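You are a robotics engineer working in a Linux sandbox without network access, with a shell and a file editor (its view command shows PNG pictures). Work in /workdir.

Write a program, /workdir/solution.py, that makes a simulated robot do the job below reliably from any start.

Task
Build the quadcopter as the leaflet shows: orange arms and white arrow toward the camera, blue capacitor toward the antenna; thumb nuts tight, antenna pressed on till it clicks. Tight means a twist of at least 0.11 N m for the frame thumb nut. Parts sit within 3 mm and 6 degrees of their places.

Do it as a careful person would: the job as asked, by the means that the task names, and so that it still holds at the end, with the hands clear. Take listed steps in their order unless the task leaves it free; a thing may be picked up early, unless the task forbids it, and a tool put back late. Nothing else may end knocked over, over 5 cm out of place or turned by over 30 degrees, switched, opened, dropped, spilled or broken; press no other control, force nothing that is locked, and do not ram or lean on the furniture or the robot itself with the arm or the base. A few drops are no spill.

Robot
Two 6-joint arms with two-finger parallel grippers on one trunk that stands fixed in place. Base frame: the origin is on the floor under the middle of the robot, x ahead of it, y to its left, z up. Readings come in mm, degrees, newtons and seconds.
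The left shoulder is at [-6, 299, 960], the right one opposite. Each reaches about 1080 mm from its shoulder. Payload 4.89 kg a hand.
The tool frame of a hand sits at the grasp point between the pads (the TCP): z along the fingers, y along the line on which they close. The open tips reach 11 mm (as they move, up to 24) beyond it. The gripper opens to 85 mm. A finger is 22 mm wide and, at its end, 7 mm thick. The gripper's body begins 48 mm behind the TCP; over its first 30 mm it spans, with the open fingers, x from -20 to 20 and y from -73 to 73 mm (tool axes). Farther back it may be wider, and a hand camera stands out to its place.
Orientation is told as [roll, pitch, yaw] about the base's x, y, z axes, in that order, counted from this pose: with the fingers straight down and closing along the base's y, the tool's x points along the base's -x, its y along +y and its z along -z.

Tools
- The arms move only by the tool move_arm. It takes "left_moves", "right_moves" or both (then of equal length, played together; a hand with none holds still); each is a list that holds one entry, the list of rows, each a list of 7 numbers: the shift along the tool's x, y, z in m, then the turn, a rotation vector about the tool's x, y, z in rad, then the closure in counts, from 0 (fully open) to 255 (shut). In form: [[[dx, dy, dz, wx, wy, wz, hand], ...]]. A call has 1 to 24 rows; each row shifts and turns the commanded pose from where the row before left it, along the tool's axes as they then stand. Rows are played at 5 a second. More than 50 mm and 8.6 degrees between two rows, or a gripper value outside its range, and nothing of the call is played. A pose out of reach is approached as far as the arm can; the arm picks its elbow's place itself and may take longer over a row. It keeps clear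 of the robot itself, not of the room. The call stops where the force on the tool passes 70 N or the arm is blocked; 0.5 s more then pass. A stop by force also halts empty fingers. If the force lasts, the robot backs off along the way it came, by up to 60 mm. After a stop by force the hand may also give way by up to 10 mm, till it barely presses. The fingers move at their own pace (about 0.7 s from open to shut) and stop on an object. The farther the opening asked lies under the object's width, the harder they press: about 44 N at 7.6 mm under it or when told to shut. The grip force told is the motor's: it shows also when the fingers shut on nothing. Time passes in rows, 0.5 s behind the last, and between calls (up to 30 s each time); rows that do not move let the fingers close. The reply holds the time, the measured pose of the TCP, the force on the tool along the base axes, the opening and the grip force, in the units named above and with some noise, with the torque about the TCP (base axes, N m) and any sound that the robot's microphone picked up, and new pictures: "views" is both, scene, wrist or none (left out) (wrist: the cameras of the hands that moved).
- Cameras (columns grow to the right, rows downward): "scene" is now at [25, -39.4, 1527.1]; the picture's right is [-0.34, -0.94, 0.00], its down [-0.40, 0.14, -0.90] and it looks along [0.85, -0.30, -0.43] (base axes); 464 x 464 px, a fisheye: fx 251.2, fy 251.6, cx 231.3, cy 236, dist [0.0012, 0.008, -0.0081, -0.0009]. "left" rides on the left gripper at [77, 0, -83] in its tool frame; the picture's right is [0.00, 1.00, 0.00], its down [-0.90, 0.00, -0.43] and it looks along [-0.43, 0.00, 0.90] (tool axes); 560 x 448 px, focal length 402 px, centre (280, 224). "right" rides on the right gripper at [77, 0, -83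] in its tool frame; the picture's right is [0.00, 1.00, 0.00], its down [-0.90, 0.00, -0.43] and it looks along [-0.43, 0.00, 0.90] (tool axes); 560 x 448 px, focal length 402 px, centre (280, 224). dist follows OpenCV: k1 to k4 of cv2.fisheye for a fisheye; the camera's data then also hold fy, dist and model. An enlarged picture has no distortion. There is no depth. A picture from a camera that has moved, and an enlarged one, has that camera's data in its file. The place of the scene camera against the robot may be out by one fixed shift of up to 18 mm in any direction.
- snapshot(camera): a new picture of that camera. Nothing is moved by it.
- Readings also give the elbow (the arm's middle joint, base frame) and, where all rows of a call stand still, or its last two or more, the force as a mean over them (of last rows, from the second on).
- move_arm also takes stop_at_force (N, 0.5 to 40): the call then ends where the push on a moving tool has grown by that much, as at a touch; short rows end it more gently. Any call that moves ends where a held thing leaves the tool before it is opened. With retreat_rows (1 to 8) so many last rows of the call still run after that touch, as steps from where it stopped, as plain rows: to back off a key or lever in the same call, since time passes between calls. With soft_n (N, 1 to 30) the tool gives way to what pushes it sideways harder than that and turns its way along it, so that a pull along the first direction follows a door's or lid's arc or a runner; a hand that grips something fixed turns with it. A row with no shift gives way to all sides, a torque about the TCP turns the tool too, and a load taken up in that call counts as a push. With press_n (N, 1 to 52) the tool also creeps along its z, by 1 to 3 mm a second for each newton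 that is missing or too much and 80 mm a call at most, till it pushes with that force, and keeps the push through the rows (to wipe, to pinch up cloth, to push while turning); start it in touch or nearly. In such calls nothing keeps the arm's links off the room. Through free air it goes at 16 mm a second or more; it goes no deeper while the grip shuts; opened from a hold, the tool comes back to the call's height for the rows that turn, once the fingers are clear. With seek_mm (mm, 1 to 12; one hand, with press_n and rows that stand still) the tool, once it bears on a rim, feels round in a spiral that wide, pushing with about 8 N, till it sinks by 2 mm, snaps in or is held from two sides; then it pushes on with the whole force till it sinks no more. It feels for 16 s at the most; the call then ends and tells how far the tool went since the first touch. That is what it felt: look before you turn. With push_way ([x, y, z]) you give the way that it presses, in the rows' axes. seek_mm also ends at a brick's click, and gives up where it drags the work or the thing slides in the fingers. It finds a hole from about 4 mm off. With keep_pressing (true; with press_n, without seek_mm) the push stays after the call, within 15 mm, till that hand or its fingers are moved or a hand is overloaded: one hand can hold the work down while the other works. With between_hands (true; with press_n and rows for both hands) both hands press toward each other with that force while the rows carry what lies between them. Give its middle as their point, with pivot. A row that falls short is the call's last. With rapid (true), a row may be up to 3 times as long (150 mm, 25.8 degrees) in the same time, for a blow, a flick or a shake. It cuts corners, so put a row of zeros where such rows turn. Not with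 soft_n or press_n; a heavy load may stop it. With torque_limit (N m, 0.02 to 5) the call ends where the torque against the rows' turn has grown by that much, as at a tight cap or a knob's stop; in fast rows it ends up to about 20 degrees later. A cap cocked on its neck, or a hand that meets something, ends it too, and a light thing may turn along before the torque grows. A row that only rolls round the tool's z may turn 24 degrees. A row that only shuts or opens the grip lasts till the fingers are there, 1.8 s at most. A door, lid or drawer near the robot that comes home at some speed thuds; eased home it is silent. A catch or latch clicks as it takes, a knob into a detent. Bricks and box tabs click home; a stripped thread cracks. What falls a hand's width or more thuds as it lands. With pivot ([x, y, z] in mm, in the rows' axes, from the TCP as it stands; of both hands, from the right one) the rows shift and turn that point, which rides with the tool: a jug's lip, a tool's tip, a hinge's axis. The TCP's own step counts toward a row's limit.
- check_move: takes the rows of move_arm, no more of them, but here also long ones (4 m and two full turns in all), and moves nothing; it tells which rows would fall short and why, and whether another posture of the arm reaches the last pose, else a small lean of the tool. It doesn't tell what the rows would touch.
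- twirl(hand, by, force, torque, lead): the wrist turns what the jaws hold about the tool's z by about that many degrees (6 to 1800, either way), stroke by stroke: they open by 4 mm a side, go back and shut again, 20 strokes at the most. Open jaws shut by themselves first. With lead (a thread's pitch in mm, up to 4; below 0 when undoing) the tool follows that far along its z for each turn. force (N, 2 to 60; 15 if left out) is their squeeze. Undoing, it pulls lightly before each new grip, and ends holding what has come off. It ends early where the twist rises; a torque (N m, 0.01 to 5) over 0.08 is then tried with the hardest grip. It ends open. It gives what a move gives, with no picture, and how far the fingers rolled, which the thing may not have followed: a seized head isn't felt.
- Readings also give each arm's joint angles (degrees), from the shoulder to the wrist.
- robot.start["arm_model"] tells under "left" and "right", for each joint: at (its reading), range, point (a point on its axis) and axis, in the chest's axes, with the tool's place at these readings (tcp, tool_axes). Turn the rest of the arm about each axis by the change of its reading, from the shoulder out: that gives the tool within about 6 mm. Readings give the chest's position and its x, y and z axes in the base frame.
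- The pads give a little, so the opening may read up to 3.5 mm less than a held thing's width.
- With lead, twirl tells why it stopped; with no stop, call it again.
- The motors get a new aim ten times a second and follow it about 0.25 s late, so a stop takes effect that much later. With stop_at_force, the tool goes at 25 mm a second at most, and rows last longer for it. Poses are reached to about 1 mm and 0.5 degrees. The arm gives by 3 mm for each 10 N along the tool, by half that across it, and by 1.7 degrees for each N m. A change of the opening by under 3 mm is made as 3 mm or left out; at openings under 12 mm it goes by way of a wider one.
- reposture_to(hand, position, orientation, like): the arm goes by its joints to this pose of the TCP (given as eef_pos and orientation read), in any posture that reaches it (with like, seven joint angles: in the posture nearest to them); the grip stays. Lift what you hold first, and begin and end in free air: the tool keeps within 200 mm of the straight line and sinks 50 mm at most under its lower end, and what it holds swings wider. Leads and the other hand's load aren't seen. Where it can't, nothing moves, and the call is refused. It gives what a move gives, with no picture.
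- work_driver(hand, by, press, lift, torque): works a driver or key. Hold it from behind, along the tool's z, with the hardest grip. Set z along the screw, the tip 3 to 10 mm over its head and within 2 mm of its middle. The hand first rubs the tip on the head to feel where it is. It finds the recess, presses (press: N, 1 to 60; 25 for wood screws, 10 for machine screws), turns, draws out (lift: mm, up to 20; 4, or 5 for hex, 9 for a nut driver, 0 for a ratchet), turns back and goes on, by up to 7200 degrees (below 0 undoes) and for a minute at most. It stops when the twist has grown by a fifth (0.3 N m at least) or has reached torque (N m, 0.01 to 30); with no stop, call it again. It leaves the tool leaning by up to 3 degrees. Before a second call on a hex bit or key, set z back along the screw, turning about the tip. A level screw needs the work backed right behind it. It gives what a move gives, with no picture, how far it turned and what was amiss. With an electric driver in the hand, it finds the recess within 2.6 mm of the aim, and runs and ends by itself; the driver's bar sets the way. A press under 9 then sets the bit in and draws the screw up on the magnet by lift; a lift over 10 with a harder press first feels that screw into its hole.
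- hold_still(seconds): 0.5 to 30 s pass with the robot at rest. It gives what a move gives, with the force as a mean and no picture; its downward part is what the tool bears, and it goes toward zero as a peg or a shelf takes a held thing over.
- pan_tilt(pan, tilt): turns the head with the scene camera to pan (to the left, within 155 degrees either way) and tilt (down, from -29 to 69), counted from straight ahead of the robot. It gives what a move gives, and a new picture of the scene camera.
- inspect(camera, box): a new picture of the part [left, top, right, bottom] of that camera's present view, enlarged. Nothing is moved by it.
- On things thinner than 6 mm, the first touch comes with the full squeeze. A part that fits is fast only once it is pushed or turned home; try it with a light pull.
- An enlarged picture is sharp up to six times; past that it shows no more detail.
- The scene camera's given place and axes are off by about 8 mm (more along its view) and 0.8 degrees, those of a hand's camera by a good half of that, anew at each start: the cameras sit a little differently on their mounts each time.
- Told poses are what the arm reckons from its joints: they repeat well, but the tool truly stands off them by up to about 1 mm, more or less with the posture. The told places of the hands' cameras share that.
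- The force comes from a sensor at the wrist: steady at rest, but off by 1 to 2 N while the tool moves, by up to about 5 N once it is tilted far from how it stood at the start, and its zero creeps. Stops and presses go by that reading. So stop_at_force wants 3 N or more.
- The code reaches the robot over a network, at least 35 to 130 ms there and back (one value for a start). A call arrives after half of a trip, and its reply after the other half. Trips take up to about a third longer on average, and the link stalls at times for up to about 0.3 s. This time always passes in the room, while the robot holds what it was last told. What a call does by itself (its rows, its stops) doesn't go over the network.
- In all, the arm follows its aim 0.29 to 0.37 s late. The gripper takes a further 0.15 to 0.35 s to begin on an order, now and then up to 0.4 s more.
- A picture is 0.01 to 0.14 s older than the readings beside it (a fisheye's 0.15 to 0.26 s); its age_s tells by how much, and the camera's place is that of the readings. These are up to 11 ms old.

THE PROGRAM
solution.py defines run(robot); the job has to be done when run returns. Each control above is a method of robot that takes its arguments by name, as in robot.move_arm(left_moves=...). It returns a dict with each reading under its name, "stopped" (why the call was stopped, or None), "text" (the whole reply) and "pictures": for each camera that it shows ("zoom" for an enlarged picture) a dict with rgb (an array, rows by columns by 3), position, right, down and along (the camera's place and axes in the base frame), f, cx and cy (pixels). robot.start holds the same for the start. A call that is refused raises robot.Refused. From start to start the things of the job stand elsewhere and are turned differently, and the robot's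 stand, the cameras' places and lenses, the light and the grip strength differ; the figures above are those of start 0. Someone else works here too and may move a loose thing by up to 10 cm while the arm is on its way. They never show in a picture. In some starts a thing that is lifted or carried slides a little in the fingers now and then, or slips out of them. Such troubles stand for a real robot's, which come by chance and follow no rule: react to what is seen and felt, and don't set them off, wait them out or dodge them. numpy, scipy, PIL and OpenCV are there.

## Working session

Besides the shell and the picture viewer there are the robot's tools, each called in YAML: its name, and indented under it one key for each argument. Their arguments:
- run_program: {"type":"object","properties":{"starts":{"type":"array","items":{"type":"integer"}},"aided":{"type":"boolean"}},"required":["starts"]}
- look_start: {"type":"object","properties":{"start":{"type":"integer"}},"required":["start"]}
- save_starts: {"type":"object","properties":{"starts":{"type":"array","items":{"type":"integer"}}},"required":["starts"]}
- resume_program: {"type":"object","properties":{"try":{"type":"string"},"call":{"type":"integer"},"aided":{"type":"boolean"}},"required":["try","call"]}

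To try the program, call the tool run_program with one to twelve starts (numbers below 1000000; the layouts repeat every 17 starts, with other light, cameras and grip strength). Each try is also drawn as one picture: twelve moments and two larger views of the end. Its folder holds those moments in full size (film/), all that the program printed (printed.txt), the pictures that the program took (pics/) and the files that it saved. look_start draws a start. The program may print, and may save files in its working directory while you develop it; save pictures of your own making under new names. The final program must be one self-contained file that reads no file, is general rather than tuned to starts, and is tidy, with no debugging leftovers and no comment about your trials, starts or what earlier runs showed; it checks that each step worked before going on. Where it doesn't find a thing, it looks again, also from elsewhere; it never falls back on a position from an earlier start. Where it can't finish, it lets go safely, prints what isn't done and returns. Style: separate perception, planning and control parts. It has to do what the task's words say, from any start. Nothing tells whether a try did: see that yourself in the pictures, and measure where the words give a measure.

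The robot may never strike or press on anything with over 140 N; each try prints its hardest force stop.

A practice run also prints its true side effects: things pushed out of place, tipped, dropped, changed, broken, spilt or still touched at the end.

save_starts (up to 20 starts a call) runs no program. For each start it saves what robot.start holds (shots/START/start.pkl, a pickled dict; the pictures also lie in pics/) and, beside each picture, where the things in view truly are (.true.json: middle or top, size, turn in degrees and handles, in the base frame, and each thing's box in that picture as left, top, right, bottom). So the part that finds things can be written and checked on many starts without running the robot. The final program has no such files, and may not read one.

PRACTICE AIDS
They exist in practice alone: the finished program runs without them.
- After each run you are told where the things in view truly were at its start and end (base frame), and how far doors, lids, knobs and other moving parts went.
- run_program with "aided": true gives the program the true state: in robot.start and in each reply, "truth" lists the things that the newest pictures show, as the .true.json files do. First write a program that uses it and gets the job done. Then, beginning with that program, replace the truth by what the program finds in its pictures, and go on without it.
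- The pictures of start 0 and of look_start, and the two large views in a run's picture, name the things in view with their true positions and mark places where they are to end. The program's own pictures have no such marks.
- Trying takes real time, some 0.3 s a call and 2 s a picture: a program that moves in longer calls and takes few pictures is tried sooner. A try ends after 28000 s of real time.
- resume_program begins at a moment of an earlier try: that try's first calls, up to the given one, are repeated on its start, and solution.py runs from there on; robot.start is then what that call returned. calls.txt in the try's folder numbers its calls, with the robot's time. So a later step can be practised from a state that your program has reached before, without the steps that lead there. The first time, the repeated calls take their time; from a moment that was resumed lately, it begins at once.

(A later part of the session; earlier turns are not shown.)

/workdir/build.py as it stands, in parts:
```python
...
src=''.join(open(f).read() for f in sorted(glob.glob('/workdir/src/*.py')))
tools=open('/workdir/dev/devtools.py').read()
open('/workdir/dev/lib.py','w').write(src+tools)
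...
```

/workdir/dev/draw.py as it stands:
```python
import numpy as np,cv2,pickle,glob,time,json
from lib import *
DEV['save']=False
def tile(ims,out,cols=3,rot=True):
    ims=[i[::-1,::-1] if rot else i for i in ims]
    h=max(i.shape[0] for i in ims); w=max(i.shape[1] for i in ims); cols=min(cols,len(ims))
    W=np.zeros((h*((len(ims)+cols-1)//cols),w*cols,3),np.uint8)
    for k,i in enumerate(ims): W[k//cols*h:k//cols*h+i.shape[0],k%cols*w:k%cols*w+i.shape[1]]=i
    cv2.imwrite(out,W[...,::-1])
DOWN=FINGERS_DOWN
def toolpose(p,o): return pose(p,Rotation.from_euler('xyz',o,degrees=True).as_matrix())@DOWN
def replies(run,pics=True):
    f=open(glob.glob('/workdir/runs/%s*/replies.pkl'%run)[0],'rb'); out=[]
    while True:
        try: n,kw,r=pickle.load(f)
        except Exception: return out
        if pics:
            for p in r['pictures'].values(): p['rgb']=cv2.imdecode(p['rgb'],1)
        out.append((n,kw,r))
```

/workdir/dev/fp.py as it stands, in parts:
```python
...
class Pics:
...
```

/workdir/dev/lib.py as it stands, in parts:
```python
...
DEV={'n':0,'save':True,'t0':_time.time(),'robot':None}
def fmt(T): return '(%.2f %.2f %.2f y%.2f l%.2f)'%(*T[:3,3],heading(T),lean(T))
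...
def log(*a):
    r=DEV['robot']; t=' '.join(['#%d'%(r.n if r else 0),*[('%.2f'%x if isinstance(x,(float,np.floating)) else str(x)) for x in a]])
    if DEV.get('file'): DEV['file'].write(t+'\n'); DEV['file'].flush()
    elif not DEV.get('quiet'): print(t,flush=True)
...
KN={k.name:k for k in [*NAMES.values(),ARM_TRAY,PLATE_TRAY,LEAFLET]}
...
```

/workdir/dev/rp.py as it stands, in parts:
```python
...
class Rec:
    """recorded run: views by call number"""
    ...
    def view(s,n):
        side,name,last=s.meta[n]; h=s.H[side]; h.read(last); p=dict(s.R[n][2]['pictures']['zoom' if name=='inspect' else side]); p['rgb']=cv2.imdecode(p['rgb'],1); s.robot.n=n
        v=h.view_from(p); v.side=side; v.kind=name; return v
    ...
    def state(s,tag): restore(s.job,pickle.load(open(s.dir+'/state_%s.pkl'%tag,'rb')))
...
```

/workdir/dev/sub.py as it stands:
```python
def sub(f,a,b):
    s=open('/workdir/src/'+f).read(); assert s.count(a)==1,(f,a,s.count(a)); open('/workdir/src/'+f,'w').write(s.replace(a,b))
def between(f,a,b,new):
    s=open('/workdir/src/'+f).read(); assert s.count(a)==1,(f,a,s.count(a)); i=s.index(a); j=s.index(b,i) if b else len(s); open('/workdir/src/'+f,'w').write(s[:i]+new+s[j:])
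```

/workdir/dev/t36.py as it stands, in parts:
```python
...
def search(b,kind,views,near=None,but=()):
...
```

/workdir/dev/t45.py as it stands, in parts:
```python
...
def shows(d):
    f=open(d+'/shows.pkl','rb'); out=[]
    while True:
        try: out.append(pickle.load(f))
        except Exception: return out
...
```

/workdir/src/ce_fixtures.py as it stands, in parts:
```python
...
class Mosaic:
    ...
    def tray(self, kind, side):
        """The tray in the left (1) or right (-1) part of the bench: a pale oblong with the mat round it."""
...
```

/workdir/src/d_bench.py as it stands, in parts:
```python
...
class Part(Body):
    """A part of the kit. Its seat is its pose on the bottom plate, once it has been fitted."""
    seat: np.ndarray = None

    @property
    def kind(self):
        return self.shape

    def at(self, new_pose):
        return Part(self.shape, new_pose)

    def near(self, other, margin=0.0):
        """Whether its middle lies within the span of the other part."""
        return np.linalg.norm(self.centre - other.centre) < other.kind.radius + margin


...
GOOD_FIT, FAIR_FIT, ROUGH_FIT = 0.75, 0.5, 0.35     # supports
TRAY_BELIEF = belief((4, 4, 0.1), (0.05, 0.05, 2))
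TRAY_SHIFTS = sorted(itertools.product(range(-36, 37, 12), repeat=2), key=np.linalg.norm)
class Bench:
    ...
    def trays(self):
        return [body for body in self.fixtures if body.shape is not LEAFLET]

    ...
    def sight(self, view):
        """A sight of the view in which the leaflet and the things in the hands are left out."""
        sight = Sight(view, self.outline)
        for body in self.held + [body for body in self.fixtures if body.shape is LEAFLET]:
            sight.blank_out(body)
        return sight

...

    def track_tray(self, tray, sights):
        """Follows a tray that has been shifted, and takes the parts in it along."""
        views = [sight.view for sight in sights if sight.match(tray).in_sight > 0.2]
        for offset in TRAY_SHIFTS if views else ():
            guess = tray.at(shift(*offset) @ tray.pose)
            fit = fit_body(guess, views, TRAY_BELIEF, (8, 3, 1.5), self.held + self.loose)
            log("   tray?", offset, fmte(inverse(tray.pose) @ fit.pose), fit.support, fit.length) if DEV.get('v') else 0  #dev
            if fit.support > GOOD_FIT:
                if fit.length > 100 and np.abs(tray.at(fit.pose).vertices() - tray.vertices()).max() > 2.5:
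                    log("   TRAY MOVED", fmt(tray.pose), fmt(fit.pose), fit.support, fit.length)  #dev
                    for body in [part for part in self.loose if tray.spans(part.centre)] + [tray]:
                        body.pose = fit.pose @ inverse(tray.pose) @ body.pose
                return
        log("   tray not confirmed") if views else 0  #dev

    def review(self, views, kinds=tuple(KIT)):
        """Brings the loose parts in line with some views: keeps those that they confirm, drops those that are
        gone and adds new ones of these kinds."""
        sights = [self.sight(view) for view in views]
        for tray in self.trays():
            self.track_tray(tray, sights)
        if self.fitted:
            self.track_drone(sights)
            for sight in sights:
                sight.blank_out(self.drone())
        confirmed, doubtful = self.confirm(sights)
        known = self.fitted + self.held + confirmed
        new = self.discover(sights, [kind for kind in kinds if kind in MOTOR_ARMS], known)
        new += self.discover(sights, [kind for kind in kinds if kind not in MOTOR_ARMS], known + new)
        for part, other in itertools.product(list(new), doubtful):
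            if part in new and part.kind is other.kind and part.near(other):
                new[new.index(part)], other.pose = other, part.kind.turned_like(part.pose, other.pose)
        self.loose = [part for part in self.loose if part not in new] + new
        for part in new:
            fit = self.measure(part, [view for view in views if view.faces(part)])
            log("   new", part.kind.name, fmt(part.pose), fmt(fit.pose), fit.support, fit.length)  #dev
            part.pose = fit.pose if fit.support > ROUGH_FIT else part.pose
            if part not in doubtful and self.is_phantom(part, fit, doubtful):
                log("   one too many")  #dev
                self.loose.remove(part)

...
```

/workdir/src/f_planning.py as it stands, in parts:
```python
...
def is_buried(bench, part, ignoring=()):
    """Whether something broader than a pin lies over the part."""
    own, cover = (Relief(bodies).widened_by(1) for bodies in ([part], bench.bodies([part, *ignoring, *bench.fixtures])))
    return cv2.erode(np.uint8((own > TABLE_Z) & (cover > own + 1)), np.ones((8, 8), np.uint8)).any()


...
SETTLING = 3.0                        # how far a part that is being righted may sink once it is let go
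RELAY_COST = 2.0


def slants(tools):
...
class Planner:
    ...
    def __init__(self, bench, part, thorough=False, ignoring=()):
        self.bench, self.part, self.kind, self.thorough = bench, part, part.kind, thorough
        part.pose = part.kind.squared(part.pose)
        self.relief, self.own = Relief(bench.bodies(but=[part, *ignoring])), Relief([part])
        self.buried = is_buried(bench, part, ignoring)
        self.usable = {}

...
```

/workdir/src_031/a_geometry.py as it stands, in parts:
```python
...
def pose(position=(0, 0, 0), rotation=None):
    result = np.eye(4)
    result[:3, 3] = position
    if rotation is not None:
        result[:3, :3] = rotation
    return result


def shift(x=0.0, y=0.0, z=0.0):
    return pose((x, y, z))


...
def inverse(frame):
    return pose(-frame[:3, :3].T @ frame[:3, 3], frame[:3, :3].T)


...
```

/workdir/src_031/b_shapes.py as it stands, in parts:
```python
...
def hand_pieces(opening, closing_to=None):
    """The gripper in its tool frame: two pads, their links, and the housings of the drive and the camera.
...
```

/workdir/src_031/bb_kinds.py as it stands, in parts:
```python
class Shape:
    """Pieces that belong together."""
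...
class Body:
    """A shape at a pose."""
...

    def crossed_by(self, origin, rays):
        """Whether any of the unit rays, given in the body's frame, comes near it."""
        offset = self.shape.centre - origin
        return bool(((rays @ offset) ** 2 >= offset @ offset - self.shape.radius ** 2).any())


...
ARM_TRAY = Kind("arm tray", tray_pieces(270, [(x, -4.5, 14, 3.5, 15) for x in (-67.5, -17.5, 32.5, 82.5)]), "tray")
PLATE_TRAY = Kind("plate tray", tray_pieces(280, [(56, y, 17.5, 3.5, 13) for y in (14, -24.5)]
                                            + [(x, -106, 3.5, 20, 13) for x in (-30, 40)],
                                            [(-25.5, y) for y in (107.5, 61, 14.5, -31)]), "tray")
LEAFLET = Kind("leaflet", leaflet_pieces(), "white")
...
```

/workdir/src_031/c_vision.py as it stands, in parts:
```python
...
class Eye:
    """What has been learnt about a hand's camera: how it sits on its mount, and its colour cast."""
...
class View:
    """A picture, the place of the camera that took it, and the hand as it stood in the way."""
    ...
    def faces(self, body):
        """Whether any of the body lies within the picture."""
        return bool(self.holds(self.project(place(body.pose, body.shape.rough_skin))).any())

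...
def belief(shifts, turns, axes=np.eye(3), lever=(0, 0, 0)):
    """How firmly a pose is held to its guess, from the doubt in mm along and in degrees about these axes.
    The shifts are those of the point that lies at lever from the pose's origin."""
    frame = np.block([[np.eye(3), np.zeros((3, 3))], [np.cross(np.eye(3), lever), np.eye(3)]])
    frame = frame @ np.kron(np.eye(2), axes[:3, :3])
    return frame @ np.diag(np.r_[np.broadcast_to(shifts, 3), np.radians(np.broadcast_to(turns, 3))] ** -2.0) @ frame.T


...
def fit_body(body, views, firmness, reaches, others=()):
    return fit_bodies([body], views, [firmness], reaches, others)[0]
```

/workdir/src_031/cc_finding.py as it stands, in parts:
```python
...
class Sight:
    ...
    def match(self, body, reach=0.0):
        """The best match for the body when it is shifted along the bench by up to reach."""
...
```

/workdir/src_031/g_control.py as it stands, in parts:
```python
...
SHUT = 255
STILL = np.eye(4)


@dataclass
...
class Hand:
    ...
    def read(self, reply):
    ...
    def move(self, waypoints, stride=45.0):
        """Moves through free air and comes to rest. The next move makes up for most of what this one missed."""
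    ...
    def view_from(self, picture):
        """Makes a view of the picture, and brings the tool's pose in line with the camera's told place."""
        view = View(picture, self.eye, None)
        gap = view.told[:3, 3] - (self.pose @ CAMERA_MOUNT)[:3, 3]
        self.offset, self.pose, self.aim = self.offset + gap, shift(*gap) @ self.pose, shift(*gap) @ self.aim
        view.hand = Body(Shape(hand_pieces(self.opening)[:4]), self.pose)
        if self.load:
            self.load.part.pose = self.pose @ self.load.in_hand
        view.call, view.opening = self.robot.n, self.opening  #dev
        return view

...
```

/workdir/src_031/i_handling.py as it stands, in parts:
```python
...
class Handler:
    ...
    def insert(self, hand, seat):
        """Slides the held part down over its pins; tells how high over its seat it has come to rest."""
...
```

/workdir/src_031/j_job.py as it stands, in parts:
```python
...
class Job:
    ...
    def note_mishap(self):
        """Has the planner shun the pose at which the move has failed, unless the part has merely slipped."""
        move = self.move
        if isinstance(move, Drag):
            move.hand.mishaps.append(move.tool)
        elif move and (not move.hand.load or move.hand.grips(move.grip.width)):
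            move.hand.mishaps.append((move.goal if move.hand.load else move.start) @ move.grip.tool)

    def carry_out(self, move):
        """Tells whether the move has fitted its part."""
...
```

```bash
cd /workdir; python3 - <<'EOF'
import sys; sys.path.insert(0,'/workdir/dev')
from sub import *
sub('bb_kinds.py','''    def crossed_by(self, origin, rays):
''','''    def spans(self, points, margin=0.0):
        """Whether the points lie over an oblong body whose origin is its middle."""
        local = (np.asarray(points)[..., :2] - self.pose[:2, 3]) @ self.pose[:2, :2]
        return (np.abs(local) < self.shape.high[:2] + margin).all(-1)

    def crossed_by(self, origin, rays):
''')
EOF
python3 build.py; cat > dev/t55.py <<'EOF'
# tray tracking over the wide views of recorded dev runs
from rp import *
import re
for run in sys.argv[1:]:
    r=Rec(run); DEV['robot']=r.robot; r.state('survey'); b=r.b
    states=sorted((int(re.search(r'state_c(\d+)',f)[1]) for f in glob.glob(r.dir+'/state_c*.pkl')))
    t0=time.time(); k=0; print('==',run,[fmt(t.pose) for t in b.trays()])
    for n,m in r.meta.items():
        if m[1]!='snapshot' or n<states[0]: continue
        d=pickle.load(open(r.dir+'/state_c%d.pkl'%max(s for s in states if s<=n),'rb'))
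        b.loose=[Part(KN[q],T) for q,T in d['loose']]
        v=r.view(n); s=b.sight(v); k+=1
        for t in b.trays(): b.track_tray(t,[s])
    print(k,'views',(time.time()-t0)/k,'s each')
EOF
(python3 dev/t55.py 029_start104 029_start105 029_start107 029_start108 028_start12 028_start13 > /tmp/a.txt 2>&1 &  python3 dev/t55.py 029_start110 029_start111 029_start112 029_start113 028_start14 028_start16 > /tmp/b.txt 2>&1; wait); cat /tmp/a.txt /tmp/b.txt | cut -c1-150
```

```text
== 029_start104 ['(809.94 84.45 740.01 y0.12 l0.10)', '(810.15 -535.00 740.06 y0.01 l0.12)']
#212    TRAY MOVED (810.15 -535.00 740.06 y0.01 l0.12) (810.20 -499.00 740.06 y0.10 l0.12) 0.85 135.00
#249    TRAY MOVED (810.20 -499.00 740.06 y0.10 l0.12) (810.07 -535.81 740.05 y0.08 l0.11) 0.90 237.00
#651    tray not confirmed
30 views 0.204903244972229 s each
== 029_start105 ['(817.38 133.30 740.16 y-2.95 l0.07)', '(811.24 -485.12 739.98 y-0.04 l0.04)']
#80    TRAY MOVED (817.38 133.30 740.16 y-2.95 l0.07) (819.66 133.29 740.13 y-3.44 l0.07) 0.92 201.00
#110    TRAY MOVED (819.66 133.29 740.13 y-3.44 l0.07) (818.37 133.76 740.13 y-2.88 l0.07) 0.98 240.00
#129    TRAY MOVED (818.37 133.76 740.13 y-2.88 l0.07) (819.74 132.86 740.10 y-3.45 l0.08) 0.84 252.00
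#231    TRAY MOVED (811.24 -485.12 739.98 y-0.04 l0.04) (811.36 -449.12 739.98 y-0.05 l0.04) 0.81 132.00
#271    TRAY MOVED (811.36 -449.12 739.98 y-0.05 l0.04) (810.66 -485.11 739.98 y-0.05 l0.04) 1.00 234.00
#279    tray not confirmed
#315    tray not confirmed
#718    TRAY MOVED (819.74 132.86 740.10 y-3.45 l0.08) (818.96 131.71 740.10 y-2.80 l0.08) 0.99 198.00
32 views 0.24018596857786179 s each
== 029_start107 ['(811.93 29.12 740.05 y4.50 l0.12)', '(811.83 -584.51 740.18 y-0.10 l0.06)']
#224    TRAY MOVED (811.83 -584.51 740.18 y-0.10 l0.06) (811.09 -548.51 740.18 y-0.13 l0.06) 0.85 135.00
#250    TRAY MOVED (811.09 -548.51 740.18 y-0.13 l0.06) (810.85 -583.81 740.18 y-0.30 l0.06) 0.95 225.00
#545    tray not confirmed
#745    TRAY MOVED (811.93 29.12 740.05 y4.50 l0.12) (810.68 28.86 740.05 y3.92 l0.10) 1.00 267.00
#777    TRAY MOVED (810.68 28.86 740.05 y3.92 l0.10) (813.16 26.77 740.05 y3.95 l0.10) 0.86 129.00
36 views 0.2227372725804647 s each
== 029_start108 ['(810.88 134.49 740.17 y0.31 l0.09)', '(811.51 -485.40 740.05 y-0.01 l0.03)']
#258    TRAY MOVED (811.51 -485.40 740.05 y-0.01 l0.03) (814.15 -485.85 740.05 y-0.14 l0.03) 0.80 189.00
#269    TRAY MOVED (814.15 -485.85 740.05 y-0.14 l0.03) (813.49 -483.66 740.02 y-0.98 l0.02) 0.89 165.00
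#350    TRAY MOVED (813.49 -483.66 740.02 y-0.98 l0.02) (816.61 -481.44 740.02 y-2.14 l0.02) 0.92 234.00
#401    tray not confirmed
37 views 0.20608862670692238 s each
== 028_start12 ['(758.35 130.31 739.86 y-2.44 l0.02)', '(761.60 -485.74 740.02 y0.03 l0.02)']
#201    TRAY MOVED (761.60 -485.74 740.02 y0.03 l0.02) (763.53 -487.48 739.98 y0.29 l0.02) 0.85 183.00
#231    TRAY MOVED (758.35 130.31 739.86 y-2.44 l0.02) (759.02 137.63 739.86 y-2.23 l0.02) 0.85 132.00
#263    TRAY MOVED (759.02 137.63 739.86 y-2.23 l0.02) (758.42 129.72 739.86 y-2.43 l0.04) 0.98 363.00
#281    TRAY MOVED (763.53 -487.48 739.98 y0.29 l0.02) (761.39 -483.84 739.99 y0.15 l0.02) 0.98 141.00
#302    TRAY MOVED (761.39 -483.84 739.99 y0.15 l0.02) (762.17 -486.61 740.00 y0.17 l0.02) 0.99 240.00
#318    TRAY MOVED (762.17 -486.61 740.00 y0.17 l0.02) (762.60 -490.55 740.01 y0.19 l0.01) 0.90 108.00
#322    TRAY MOVED (762.60 -490.55 740.01 y0.19 l0.01) (761.85 -485.99 740.02 y0.21 l0.01) 1.00 192.00
#503    tray not confirmed
#826    tray not confirmed
#832    TRAY MOVED (761.85 -485.99 740.02 y0.21 l0.01) (764.30 -482.05 740.02 y0.18 l0.01) 0.99 246.00
#1121    TRAY MOVED (764.30 -482.05 740.02 y0.18 l0.01) (762.68 -484.55 740.02 y0.21 l0.01) 0.96 207.00
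118 views 0.24166488041312006 s each
== 028_start13 ['(810.06 36.00 739.87 y0.16 l0.10)', '(830.05 -584.48 740.06 y-3.10 l0.05)']
#475    TRAY MOVED (830.05 -584.48 740.06 y-3.10 l0.05) (830.69 -590.98 740.03 y-3.15 l0.03) 0.76 105.00
#510    TRAY MOVED (830.69 -590.98 740.03 y-3.15 l0.03) (830.53 -583.59 740.03 y-3.33 l0.02) 1.00 198.00
#585    tray not confirmed
#712    tray not confirmed
#726    tray not confirmed
#732    tray not confirmed
#746    tray not confirmed
112 views 0.2462782668215888 s each
== 029_start110 ['(827.24 30.81 740.00 y3.98 l0.07)', '(809.58 -586.24 740.13 y0.00 l0.10)']
41 views 0.17316882784773663 s each
== 029_start111 ['(809.36 84.77 739.89 y-1.77 l0.05)', '(810.85 -534.61 739.86 y-0.06 l0.05)']
#215    TRAY MOVED (809.36 84.77 739.89 y-1.77 l0.05) (797.05 88.25 739.89 y-1.97 l0.05) 0.80 129.00
#223    TRAY MOVED (797.05 88.25 739.89 y-1.97 l0.05) (810.94 85.93 739.90 y-1.95 l0.05) 0.99 219.00
34 views 0.16702370783861945 s each
== 029_start112 ['(861.52 34.39 740.21 y0.33 l0.02)', '(848.34 -579.90 740.34 y-5.48 l0.18)']
#61    tray not confirmed
#125    TRAY MOVED (861.52 34.39 740.21 y0.33 l0.02) (859.70 34.20 740.21 y-0.09 l0.02) 0.98 183.00
#183    tray not confirmed
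#282    TRAY MOVED (848.34 -579.90 740.34 y-5.48 l0.18) (846.88 -583.09 740.34 y-6.02 l0.17) 0.85 189.00
#316    TRAY MOVED (859.70 34.20 740.21 y-0.09 l0.02) (862.68 34.53 740.19 y0.43 l0.04) 0.98 330.00
#354    TRAY MOVED (862.68 34.53 740.19 y0.43 l0.04) (861.07 34.28 740.15 y0.03 l0.06) 0.98 255.00
#433    tray not confirmed
#764    TRAY MOVED (861.07 34.28 740.15 y0.03 l0.06) (863.49 34.62 740.12 y0.60 l0.06) 0.95 165.00
#783    TRAY MOVED (863.49 34.62 740.12 y0.60 l0.06) (861.67 33.94 740.18 y-0.04 l0.12) 0.97 423.00
34 views 0.25111645810744343 s each
== 029_start113 ['(877.51 129.00 740.07 y1.58 l0.18)', '(854.15 -467.07 740.07 y1.10 l0.15)']
38 views 0.20419447672994515 s each
== 028_start14 ['(794.89 134.20 739.89 y-0.89 l0.06)', '(816.09 -476.67 740.11 y-0.89 l0.05)']
#199    tray not confirmed
#206    tray not confirmed
#335    TRAY MOVED (794.89 134.20 739.89 y-0.89 l0.06) (796.67 135.43 739.89 y-0.58 l0.06) 0.99 219.00
#445    TRAY MOVED (796.67 135.43 739.89 y-0.58 l0.06) (794.57 133.20 739.89 y-0.97 l0.06) 0.96 342.00
#463    TRAY MOVED (816.09 -476.67 740.11 y-0.89 l0.05) (815.58 -474.02 740.11 y-0.87 l0.05) 0.96 156.00
#468    TRAY MOVED (815.58 -474.02 740.11 y-0.87 l0.05) (816.01 -478.01 740.10 y-0.81 l0.05) 0.98 180.00
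#790    tray not confirmed
#1031    TRAY MOVED (794.57 133.20 739.89 y-0.97 l0.06) (796.57 134.75 739.88 y-0.50 l0.04) 0.99 432.00
#1057    tray not confirmed
#1064    TRAY MOVED (796.57 134.75 739.88 y-0.50 l0.04) (796.03 137.19 739.87 y-0.59 l0.05) 0.96 261.00
113 views 0.24513465957304018 s each
== 028_start16 ['(792.13 130.70 740.00 y-2.69 l0.09)', '(811.19 -485.52 740.05 y-0.06 l0.02)']
#227    TRAY MOVED (811.19 -485.52 740.05 y-0.06 l0.02) (810.86 -447.77 740.05 y-0.05 l0.02) 0.79 126.00
#243    TRAY MOVED (810.86 -447.77 740.05 y-0.05 l0.02) (811.06 -485.60 740.03 y-0.10 l0.02) 0.95 342.00
62 views 0.22552611750941123 s each
```

```bash
cd /workdir; python3 - <<'EOF'
import sys; sys.path.insert(0,'/workdir/dev')
from sub import *
s=open('/workdir/src/d_bench.py').read()
a=s.index('    def track_tray('); b=s.index('    def review(self')
s=s[:a]+'''    def track_tray(self, tray, sights):
        """Follows a tray whose edges are no longer where they were, and takes the parts in it along."""
        views, others = [sight.view for sight in sights if sight.match(tray).in_sight > 0.2], self.held + self.loose
        unmoved = fit_body(tray, views, TRAY_BELIEF, (1.5, 1.5), others)
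        for offset in TRAY_SHIFTS if views and unmoved.support < GOOD_FIT else ():
            fit = fit_body(tray.at(shift(*offset) @ tray.pose), views, TRAY_BELIEF, (8, 3, 1.5), others)
            if fit.support > GOOD_FIT and fit.length > max(1.35 * unmoved.length, 120):
                log("   TRAY MOVED", fmt(tray.pose), unmoved.support, unmoved.length, fmt(fit.pose), fit.support, fit.length)  #dev
                for body in [part for part in self.loose if tray.spans(part.centre)] + [tray]:
                    body.pose = fit.pose @ inverse(tray.pose) @ body.pose
                return

'''+s[b:]
open('/workdir/src/d_bench.py','w').write(s)
EOF
python3 build.py; cat > dev/t56.py <<'EOF'
from fp import *
class R: n=0
DEV['robot']=R()
r=Pics('031_start211'); r.eyes,ps=pickle.load(open('/tmp/t50.pkl','rb')); b=r.b; b.fixtures=[Body(s,p) for s,p in zip((ARM_TRAY,PLATE_TRAY,LEAFLET),ps)]
for n in r.names[26:]:
    if 'right' not in n: continue
    R.n=int(n.split('_')[0]); v=r.view(n)
    if R.n in (285,638,832,313): b.fixtures[1].pose=ps[1]
    for t in b.trays(): b.track_tray(t,[b.sight(v)])
EOF
(python3 dev/t55.py 029_start104 029_start105 029_start107 029_start108 028_start12 028_start13 > /tmp/a.txt 2>&1 &  python3 dev/t55.py 029_start110 029_start111 029_start112 029_start113 028_start14 028_start16 > /tmp/b.txt 2>&1; python3 dev/t56.py >> /tmp/b.txt 2>&1; wait); cat /tmp/a.txt /tmp/b.txt | cut -c1-150
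```

```text
== 029_start104 ['(809.94 84.45 740.01 y0.12 l0.10)', '(810.15 -535.00 740.06 y0.01 l0.12)']
#728    TRAY MOVED (809.94 84.45 740.01 y0.12 l0.10) 0.64 267.00 (811.03 84.66 740.03 y0.02 l0.13) 0.99 411.00
30 views 0.21122928460439047 s each
== 029_start105 ['(817.38 133.30 740.16 y-2.95 l0.07)', '(811.24 -485.12 739.98 y-0.04 l0.04)']
#153    TRAY MOVED (817.38 133.30 740.16 y-2.95 l0.07) 0.42 108.00 (819.90 133.33 740.16 y-3.43 l0.06) 0.99 249.00
32 views 0.18060172349214554 s each
== 029_start107 ['(811.93 29.12 740.05 y4.50 l0.12)', '(811.83 -584.51 740.18 y-0.10 l0.06)']
#305    TRAY MOVED (811.93 29.12 740.05 y4.50 l0.12) 0.65 159.00 (813.13 30.98 740.01 y4.75 l0.14) 0.91 222.00
#745    TRAY MOVED (813.13 30.98 740.01 y4.75 l0.14) 0.71 189.00 (810.70 28.90 740.01 y3.91 l0.12) 1.00 267.00
36 views 0.18808406591415405 s each
== 029_start108 ['(810.88 134.49 740.17 y0.31 l0.09)', '(811.51 -485.40 740.05 y-0.01 l0.03)']
#258    TRAY MOVED (811.51 -485.40 740.05 y-0.01 l0.03) 0.56 132.00 (814.15 -485.85 740.05 y-0.14 l0.03) 0.80 189.00
#350    TRAY MOVED (814.15 -485.85 740.05 y-0.14 l0.03) 0.35 87.00 (816.59 -481.46 740.05 y-2.13 l0.03) 0.93 234.00
37 views 0.19132018089294434 s each
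== 028_start12 ['(758.35 130.31 739.86 y-2.44 l0.02)', '(761.60 -485.74 740.02 y0.03 l0.02)']
#106    TRAY MOVED (758.35 130.31 739.86 y-2.44 l0.02) 0.39 129.00 (759.77 129.95 739.87 y-2.28 l0.04) 1.00 324.00
#231    TRAY MOVED (759.77 129.95 739.87 y-2.28 l0.04) 0.46 72.00 (759.03 137.58 739.87 y-2.23 l0.04) 0.87 135.00
#263    TRAY MOVED (759.03 137.58 739.87 y-2.23 l0.04) 0.53 198.00 (758.42 129.73 739.87 y-2.44 l0.06) 0.98 363.00
#601    TRAY MOVED (758.42 129.73 739.87 y-2.44 l0.06) 0.63 261.00 (759.95 130.17 739.83 y-2.32 l0.06) 0.97 402.00
#826    TRAY MOVED (761.60 -485.74 740.02 y0.03 l0.02) 0.59 120.00 (762.87 -482.84 740.02 y-0.26 l0.02) 0.79 165.00
118 views 0.23452516733589818 s each
== 028_start13 ['(810.06 36.00 739.87 y0.16 l0.10)', '(830.05 -584.48 740.06 y-3.10 l0.05)']
#845    TRAY MOVED (830.05 -584.48 740.06 y-3.10 l0.05) 0.45 84.00 (831.35 -584.77 740.06 y-3.46 l0.05) 0.75 138.00
112 views 0.2753451700721468 s each
== 029_start110 ['(827.24 30.81 740.00 y3.98 l0.07)', '(809.58 -586.24 740.13 y0.00 l0.10)']
#288    TRAY MOVED (827.24 30.81 740.00 y3.98 l0.07) 0.42 78.00 (827.69 28.67 740.00 y4.03 l0.07) 0.95 180.00
#316    TRAY MOVED (827.69 28.67 740.00 y4.03 l0.07) 0.65 186.00 (827.48 31.16 740.00 y4.08 l0.08) 0.99 282.00
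#349    TRAY MOVED (809.58 -586.24 740.13 y0.00 l0.10) 0.63 177.00 (810.41 -586.03 740.06 y-0.10 l0.10) 0.87 243.00
#401    TRAY MOVED (810.41 -586.03 740.06 y-0.10 l0.10) 0.63 123.00 (809.48 -587.47 740.06 y-0.22 l0.10) 0.97 192.00
#750    TRAY MOVED (809.48 -587.47 740.06 y-0.22 l0.10) 0.55 159.00 (810.36 -586.81 739.97 y-0.25 l0.08) 0.96 276.00
41 views 0.1840651791270186 s each
== 029_start111 ['(809.36 84.77 739.89 y-1.77 l0.05)', '(810.85 -534.61 739.86 y-0.06 l0.05)']
34 views 0.16582435720107136 s each
== 029_start112 ['(861.52 34.39 740.21 y0.33 l0.02)', '(848.34 -579.90 740.34 y-5.48 l0.18)']
#282    TRAY MOVED (848.34 -579.90 740.34 y-5.48 l0.18) 0.30 63.00 (846.88 -583.09 740.34 y-6.02 l0.17) 0.85 189.00
34 views 0.23817084116094253 s each
== 029_start113 ['(877.51 129.00 740.07 y1.58 l0.18)', '(854.15 -467.07 740.07 y1.10 l0.15)']
#167    TRAY MOVED (877.51 129.00 740.07 y1.58 l0.18) 0.00 0.00 (878.90 129.04 740.07 y1.53 l0.18) 1.00 165.00
38 views 0.1716550400382594 s each
== 028_start14 ['(794.89 134.20 739.89 y-0.89 l0.06)', '(816.09 -476.67 740.11 y-0.89 l0.05)']
#341    TRAY MOVED (794.89 134.20 739.89 y-0.89 l0.06) 0.67 147.00 (796.83 135.08 739.89 y-0.62 l0.06) 0.97 213.00
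#463    TRAY MOVED (816.09 -476.67 740.11 y-0.89 l0.05) 0.51 84.00 (815.58 -474.02 740.11 y-0.87 l0.05) 0.96 156.00
#470    TRAY MOVED (815.58 -474.02 740.11 y-0.87 l0.05) 0.60 171.00 (816.15 -477.12 740.07 y-0.83 l0.05) 0.98 264.00
#1064    TRAY MOVED (796.83 135.08 739.89 y-0.62 l0.06) 0.59 162.00 (795.98 137.09 739.87 y-0.60 l0.05) 0.88 240.00
113 views 0.2305962469725482 s each
== 028_start16 ['(792.13 130.70 740.00 y-2.69 l0.09)', '(811.19 -485.52 740.05 y-0.06 l0.02)']
#250    TRAY MOVED (811.19 -485.52 740.05 y-0.06 l0.02) 0.57 150.00 (810.92 -486.83 740.03 y-0.12 l0.00) 0.81 210.00
62 views 0.2616963924900178 s each
#98    TRAY MOVED (779.44 132.02 740.26 y2.92 l0.13) 0.62 198.00 (780.84 132.24 740.19 y3.06 l0.10) 0.94 306.00
#277    TRAY MOVED (761.19 -485.17 740.06 y-0.00 l0.05) 0.32 114.00 (775.04 -485.24 740.04 y-1.20 l0.02) 0.94 333.00
#285    TRAY MOVED (761.19 -485.17 740.06 y-0.00 l0.05) 0.04 6.00 (774.54 -484.47 740.06 y-1.21 l0.05) 0.81 132.00
#313    TRAY MOVED (761.19 -485.17 740.06 y-0.00 l0.05) 0.29 57.00 (773.87 -485.61 740.06 y-1.17 l0.05) 0.79 162.00
#466    TRAY MOVED (773.87 -485.61 740.06 y-1.17 l0.05) 0.74 213.00 (774.75 -484.59 740.00 y-1.21 l0.03) 0.94 291.00
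#647    TRAY MOVED (761.19 -485.17 740.06 y-0.00 l0.05) 0.38 84.00 (774.51 -486.17 740.06 y-1.24 l0.05) 0.96 219.00
#832    TRAY MOVED (761.19 -485.17 740.06 y-0.00 l0.05) 0.05 9.00 (774.21 -485.02 740.03 y-1.21 l0.06) 0.88 201.00
#1227    TRAY MOVED (774.21 -485.02 740.03 y-1.21 l0.06) 0.33 72.00 (768.50 -484.38 740.03 y0.60 l0.05) 0.99 210.00
#1311    TRAY MOVED (780.84 132.24 740.19 y3.06 l0.10) 0.60 246.00 (781.89 131.76 740.21 y3.09 l0.12) 0.94 387.00
```

```bash
cd /workdir; python3 - <<'EOF'
import sys; sys.path.insert(0,'/workdir/dev')
from sub import *
sub('d_bench.py','''    def track_tray(self, tray, sights):
        """Follows a tray whose edges are no longer where they were, and takes the parts in it along."""
        views, others = [sight.view for sight in sights if sight.match(tray).in_sight > 0.2], self.held + self.loose
''','''    def track_tray(self, tray, views):
        """Follows a tray whose edges are no longer where they were, and takes the parts in it along."""
        views, others = [view for view in views if view.faces(tray)], self.held + self.loose
''')
sub('d_bench.py','max(1.35 * unmoved.length, 120)','max(1.35 * unmoved.length, 150)')
sub('d_bench.py','''        sights = [self.sight(view) for view in views]
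        for tray in self.trays():
            self.track_tray(tray, sights)
''','''        for tray in self.trays():
            self.track_tray(tray, views)
        sights = [self.sight(view) for view in views]
''')
EOF
sed -i 's/s=b.sight(v); k+=1/k+=1/; s/b.track_tray(t,\[s\])/b.track_tray(t,[v])/' dev/t55.py; sed -i 's/\[b.sight(v)\]/[v]/' dev/t56.py; python3 build.py
(python3 dev/t55.py 029_start104 029_start105 029_start107 029_start108 028_start12 028_start13 > /tmp/a.txt 2>&1 &  python3 dev/t55.py 029_start110 029_start111 029_start112 029_start113 028_start14 028_start16 > /tmp/b.txt 2>&1; python3 dev/t56.py >> /tmp/b.txt 2>&1; wait); cat /tmp/a.txt /tmp/b.txt | cut -c1-150
```

```text
== 029_start104 ['(809.94 84.45 740.01 y0.12 l0.10)', '(810.15 -535.00 740.06 y0.01 l0.12)']
#728    TRAY MOVED (809.94 84.45 740.01 y0.12 l0.10) 0.64 267.00 (811.03 84.66 740.03 y0.02 l0.13) 0.99 411.00
30 views 0.1093106746673584 s each
== 029_start105 ['(817.38 133.30 740.16 y-2.95 l0.07)', '(811.24 -485.12 739.98 y-0.04 l0.04)']
#153    TRAY MOVED (817.38 133.30 740.16 y-2.95 l0.07) 0.42 108.00 (819.90 133.33 740.16 y-3.43 l0.06) 0.99 249.00
32 views 0.041199348866939545 s each
== 029_start107 ['(811.93 29.12 740.05 y4.50 l0.12)', '(811.83 -584.51 740.18 y-0.10 l0.06)']
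#305    TRAY MOVED (811.93 29.12 740.05 y4.50 l0.12) 0.65 159.00 (813.13 30.98 740.01 y4.75 l0.14) 0.91 222.00
#745    TRAY MOVED (813.13 30.98 740.01 y4.75 l0.14) 0.71 189.00 (810.70 28.90 740.01 y3.91 l0.12) 1.00 267.00
36 views 0.06803573502434625 s each
== 029_start108 ['(810.88 134.49 740.17 y0.31 l0.09)', '(811.51 -485.40 740.05 y-0.01 l0.03)']
#258    TRAY MOVED (811.51 -485.40 740.05 y-0.01 l0.03) 0.56 132.00 (814.15 -485.85 740.05 y-0.14 l0.03) 0.80 189.00
#350    TRAY MOVED (814.15 -485.85 740.05 y-0.14 l0.03) 0.35 87.00 (816.59 -481.46 740.05 y-2.13 l0.03) 0.93 234.00
37 views 0.050375358478443044 s each
== 028_start12 ['(758.35 130.31 739.86 y-2.44 l0.02)', '(761.60 -485.74 740.02 y0.03 l0.02)']
#106    TRAY MOVED (758.35 130.31 739.86 y-2.44 l0.02) 0.39 129.00 (759.77 129.95 739.87 y-2.28 l0.04) 1.00 324.00
#826    TRAY MOVED (761.60 -485.74 740.02 y0.03 l0.02) 0.59 120.00 (762.87 -482.84 740.02 y-0.26 l0.02) 0.79 165.00
118 views 0.10730371232760155 s each
== 028_start13 ['(810.06 36.00 739.87 y0.16 l0.10)', '(830.05 -584.48 740.06 y-3.10 l0.05)']
112 views 0.20647349527903966 s each
== 029_start110 ['(827.24 30.81 740.00 y3.98 l0.07)', '(809.58 -586.24 740.13 y0.00 l0.10)']
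#288    TRAY MOVED (827.24 30.81 740.00 y3.98 l0.07) 0.42 78.00 (827.69 28.67 740.00 y4.03 l0.07) 0.95 180.00
#316    TRAY MOVED (827.69 28.67 740.00 y4.03 l0.07) 0.65 186.00 (827.48 31.16 740.00 y4.08 l0.08) 0.99 282.00
#349    TRAY MOVED (809.58 -586.24 740.13 y0.00 l0.10) 0.63 177.00 (810.41 -586.03 740.06 y-0.10 l0.10) 0.87 243.00
#401    TRAY MOVED (810.41 -586.03 740.06 y-0.10 l0.10) 0.63 123.00 (809.48 -587.47 740.06 y-0.22 l0.10) 0.97 192.00
#750    TRAY MOVED (809.48 -587.47 740.06 y-0.22 l0.10) 0.55 159.00 (810.36 -586.81 739.97 y-0.25 l0.08) 0.96 276.00
41 views 0.052114521584859706 s each
== 029_start111 ['(809.36 84.77 739.89 y-1.77 l0.05)', '(810.85 -534.61 739.86 y-0.06 l0.05)']
34 views 0.049734248834497785 s each
== 029_start112 ['(861.52 34.39 740.21 y0.33 l0.02)', '(848.34 -579.90 740.34 y-5.48 l0.18)']
#282    TRAY MOVED (848.34 -579.90 740.34 y-5.48 l0.18) 0.30 63.00 (846.88 -583.09 740.34 y-6.02 l0.17) 0.85 189.00
34 views 0.09300792217254639 s each
== 029_start113 ['(877.51 129.00 740.07 y1.58 l0.18)', '(854.15 -467.07 740.07 y1.10 l0.15)']
#167    TRAY MOVED (877.51 129.00 740.07 y1.58 l0.18) 0.00 0.00 (878.90 129.04 740.07 y1.53 l0.18) 1.00 165.00
38 views 0.02251841520008288 s each
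== 028_start14 ['(794.89 134.20 739.89 y-0.89 l0.06)', '(816.09 -476.67 740.11 y-0.89 l0.05)']
#341    TRAY MOVED (794.89 134.20 739.89 y-0.89 l0.06) 0.67 147.00 (796.83 135.08 739.89 y-0.62 l0.06) 0.97 213.00
#463    TRAY MOVED (816.09 -476.67 740.11 y-0.89 l0.05) 0.51 84.00 (815.58 -474.02 740.11 y-0.87 l0.05) 0.96 156.00
#470    TRAY MOVED (815.58 -474.02 740.11 y-0.87 l0.05) 0.60 171.00 (816.15 -477.12 740.07 y-0.83 l0.05) 0.98 264.00
#1064    TRAY MOVED (796.83 135.08 739.89 y-0.62 l0.06) 0.59 162.00 (795.98 137.09 739.87 y-0.60 l0.05) 0.88 240.00
113 views 0.06285747595592937 s each
== 028_start16 ['(792.13 130.70 740.00 y-2.69 l0.09)', '(811.19 -485.52 740.05 y-0.06 l0.02)']
#250    TRAY MOVED (811.19 -485.52 740.05 y-0.06 l0.02) 0.57 150.00 (810.92 -486.83 740.03 y-0.12 l0.00) 0.81 210.00
62 views 0.11191003553328975 s each
#98    TRAY MOVED (779.44 132.02 740.26 y2.92 l0.13) 0.62 198.00 (780.84 132.24 740.19 y3.06 l0.10) 0.94 306.00
#277    TRAY MOVED (761.19 -485.17 740.06 y-0.00 l0.05) 0.32 114.00 (775.04 -485.24 740.04 y-1.20 l0.02) 0.94 333.00
#313    TRAY MOVED (761.19 -485.17 740.06 y-0.00 l0.05) 0.29 57.00 (773.87 -485.61 740.06 y-1.17 l0.05) 0.79 162.00
#466    TRAY MOVED (773.87 -485.61 740.06 y-1.17 l0.05) 0.74 213.00 (774.75 -484.59 740.00 y-1.21 l0.03) 0.94 291.00
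#638    TRAY MOVED (761.19 -485.17 740.06 y-0.00 l0.05) 0.07 12.00 (774.57 -485.64 740.06 y-1.26 l0.05) 0.89 192.00
#832    TRAY MOVED (761.19 -485.17 740.06 y-0.00 l0.05) 0.05 9.00 (774.21 -485.02 740.03 y-1.21 l0.06) 0.88 201.00
#1227    TRAY MOVED (774.21 -485.02 740.03 y-1.21 l0.06) 0.33 72.00 (768.50 -484.38 740.03 y0.60 l0.05) 0.99 210.00
#1311    TRAY MOVED (780.84 132.24 740.19 y3.06 l0.10) 0.60 246.00 (781.89 131.76 740.21 y3.09 l0.12) 0.94 387.00
```

```bash
cd /workdir; cat > dev/t57.py <<'EOF'
from rp import *
import collections
res=collections.defaultdict(list)
for run in sys.argv[1:]:
    r=Rec(run); DEV['robot']=r.robot; f=open(r.dir+'/shows.pkl','rb')
    while True:
        try: d=pickle.load(f)
        except Exception: break
        if d['tag']!='held': continue
        call,told,err,gains,hp,op=d['views'][0]
        name=r.R[call][0]
        if name!='inspect': continue
        p=dict(r.R[call][2]['pictures']['zoom']); p['rgb']=cv2.imdecode(p['rgb'],1)
        kind,T=d['bodies'][0]; others=[Body(KN[n],P) for n,P in d['others'] if isinstance(n,str)]
        row=[]
        for less in (-0.5,0,1,2,3):
            v=View(p,Eye(err,gains),Body(Shape(hand_pieces(op-less)[:4]),hp)); part=Part(KN[kind],T)
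            g=fit_body(part,[v],belief((0.7,0.4,0.4),(0.5,0.2 if part.kind.round else 1.5,0.5),hp),(1.5,0.8,0.5),others)
            row.append((g.support,g.length,*(inverse(hp)@g.pose-inverse(hp)@T)[:3,3]))
        res[kind].append(row)
np.set_printoptions(precision=2,suppress=True,linewidth=200)
for k,a in res.items():
    a=np.array(a); print(k,len(a),'\n  support mean',a[...,0].mean(0),'min',a[...,0].min(0),'length',a[...,1].mean(0),'\n  dx',a[...,2].mean(0),'sd',a[...,2].std(0),'dy sd',a[...,3].std(0),'dz',a[...,4].mean(0))
EOF
python3 dev/t57.py 029_start104 029_start105 029_start107 029_start108 029_start110 029_start111 029_start112 029_start113
```

```text
bottom plate 8 
  support mean [0.95 0.95 0.95 0.95 0.95] min [0.92 0.92 0.92 0.92 0.92] length [376.6  375.97 375.34 371.7  368.31] 
  dx [0. 0. 0. 0. 0.] sd [0.01 0.01 0.01 0.01 0.01] dy sd [0.   0.   0.   0.   0.01] dz [-0.01 -0.01 -0.01 -0.01 -0.01]
orange motor arm 35 
  support mean [0.89 0.9  0.91 0.91 0.92] min [0.72 0.72 0.7  0.68 0.67] length [194.45 191.12 179.96 170.77 165.87] 
  dx [ 0.01  0.01 -0.   -0.   -0.  ] sd [0.03 0.03 0.03 0.03 0.03] dy sd [0.01 0.01 0.01 0.01 0.01] dz [-0.01 -0.01  0.02  0.02  0.01]
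teal motor arm 37 
  support mean [0.9  0.91 0.92 0.92 0.92] min [0.79 0.8  0.8  0.78 0.78] length [199.08 195.73 186.18 177.91 173.52] 
  dx [ 0.  0. -0. -0. -0.] sd [0.04 0.04 0.04 0.04 0.04] dy sd [0.01 0.01 0.01 0.02 0.01] dz [-0.02 -0.01  0.    0.    0.  ]
clamp plate 16 
  support mean [0.84 0.84 0.84 0.84 0.84] min [0.77 0.78 0.78 0.78 0.78] length [290.23 290.55 290.81 290.51 289.23] 
  dx [-0.01 -0.01 -0.01 -0.01 -0.01] sd [0.02 0.02 0.01 0.01 0.01] dy sd [0.01 0.01 0.01 0.01 0.01] dz [0.02 0.02 0.02 0.02 0.01]
speed controller 16 
  support mean [0.91 0.91 0.91 0.91 0.91] min [0.83 0.83 0.84 0.84 0.83] length [295.11 293.9  290.68 287.99 285.2 ] 
  dx [0.03 0.03 0.03 0.03 0.03] sd [0.03 0.03 0.03 0.03 0.03] dy sd [0. 0. 0. 0. 0.] dz [-0.03 -0.03 -0.04 -0.04 -0.04]
flight controller 24 
  support mean [0.97 0.98 0.98 0.98 0.98] min [0.91 0.91 0.92 0.93 0.93] length [311.54 310.39 306.78 301.65 294.51] 
  dx [0.01 0.01 0.02 0.02 0.02] sd [0.04 0.04 0.04 0.04 0.04] dy sd [0. 0. 0. 0. 0.] dz [-0.01 -0.02 -0.02 -0.03 -0.03]
nose camera 23 
  support mean [0.73 0.74 0.74 0.74 0.74] min [0.61 0.62 0.61 0.61 0.61] length [121.36 120.55 118.75 117.52 115.76] 
  dx [-0.06 -0.06 -0.05 -0.04 -0.04] sd [0.09 0.08 0.08 0.08 0.08] dy sd [0.04 0.04 0.03 0.04 0.03] dz [0.07 0.06 0.05 0.04 0.04]
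standoff 64 
  support mean [0.95 0.98 1.   1.   1.  ] min [0.73 0.87 0.95 0.94 0.94] length [32.99 28.66 23.44 20.56 18.61] 
  dx [0.07 0.08 0.08 0.08 0.08] sd [0.06 0.07 0.07 0.07 0.06] dy sd [0.06 0.02 0.03 0.03 0.03] dz [-0.09 -0.11 -0.11 -0.11 -0.1 ]
top plate 16 
  support mean [0.92 0.92 0.93 0.93 0.93] min [0.88 0.88 0.88 0.88 0.89] length [633.72 632.95 630.02 627.22 624.22] 
  dx [0. 0. 0. 0. 0.] sd [0.01 0.01 0.01 0.01 0.01] dy sd [0. 0. 0. 0. 0.] dz [-0.   -0.   -0.   -0.01 -0.01]
thumb nut 79 
  support mean [0.96 0.96 0.97 0.96 0.96] min [0.7  0.69 0.67 0.65 0.63] length [55.7  52.51 48.07 44.71 41.89] 
  dx [-0.05 -0.04 -0.03 -0.03 -0.02] sd [0.05 0.04 0.04 0.03 0.03] dy sd [0.03 0.01 0.02 0.02 0.01] dz [0.07 0.06 0.05 0.04 0.03]
antenna 24 
  support mean [0.93 0.94 0.94 0.93 0.93] min [0.85 0.84 0.85 0.83 0.83] length [109.88 108.53 105.39 102.09  99.61] 
  dx [-0.2  -0.2  -0.2  -0.19 -0.19] sd [0.06 0.06 0.06 0.05 0.05] dy sd [0.02 0.02 0.02 0.02 0.02] dz [0.38 0.38 0.37 0.36 0.35]
```

```bash
cd /workdir; grep -n "buried" src/*.py; python3 - <<'EOF'
import sys; sys.path.insert(0,'/workdir/dev')
from sub import *
sub('g_control.py','''        view.hand = Body(Shape(hand_pieces(self.opening)[:4]), self.pose)
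''','''        view.hand = Body(Shape(hand_pieces(self.opening - PAD_OVERLAP * bool(self.load))[:4]), self.pose)
''')
sub('g_control.py','''STILL = np.eye(4)
''','''STILL = np.eye(4)
PAD_OVERLAP = 1.0   # so that no edge of a held part is looked for where it touches the pads
''')
sub('d_bench.py','''    seat: np.ndarray = None
''','''    seat: np.ndarray = None
    misses: int = 0     # how often a hand has failed to grip it
''')
s=open('/workdir/src/f_planning.py').read()
s=s.replace('self.buried = is_buried(bench, part, ignoring)','self.stuck = is_buried(bench, part, ignoring) or part.misses >= MOST_MISSES').replace('self.buried','self.stuck')
s=s.replace('''RELAY_COST = 2.0
''','''RELAY_COST = 2.0
MOST_MISSES = 5                       # after so many failed grips a part is dragged to another place first
''')
open('/workdir/src/f_planning.py','w').write(s)
sub('j_job.py','''            move.hand.mishaps.append((move.goal if move.hand.load else move.start) @ move.grip.tool)
''','''            move.hand.mishaps.append((move.goal if move.hand.load else move.start) @ move.grip.tool)
            move.part.misses += not move.hand.load
''')
EOF
grep -n "stuck\|misses" src/*.py | grep -v c_vision; python3 build.py; python3 dev/t54.py 029_start104 | cut -c1-200
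```

```text
src/f_planning.py:40:def is_buried(bench, part, ignoring=()):
src/f_planning.py:169:        self.buried = is_buried(bench, part, ignoring)
src/f_planning.py:188:        if self.buried or not np.isfinite(totals).any():
src/f_planning.py:230:        grip_list = [] if self.buried else self.usable_grips(hand)
src/i_handling.py:25:        if np.isinf(cost) or is_buried(self.bench, part):
src/d_bench.py:7:    misses: int = 0     # how often a hand has failed to grip it
src/f_planning.py:170:        self.stuck = is_buried(bench, part, ignoring) or part.misses >= MOST_MISSES
src/f_planning.py:189:        if self.stuck or not np.isfinite(totals).any():
src/f_planning.py:231:        grip_list = [] if self.stuck else self.usable_grips(hand)
src/j_job.py:69:            move.part.misses += not move.hand.load
x OK (790.00 -240.00 740.00 y90.00 l0.00) 23 51s R~ bottom c0.6 t0/0 p5 ->(790,-240,90) | R orange c1.6 t0/0 p5 | R orange c1.7 t13/15 p5 | R teal m c0.3 t1/0 p5 | R teal m c3.4 t29/30 p5 | R clamp  c
{'_outer': 113, 'building_sites': 110, 'clearing': 0, 'next_move': 83}
```

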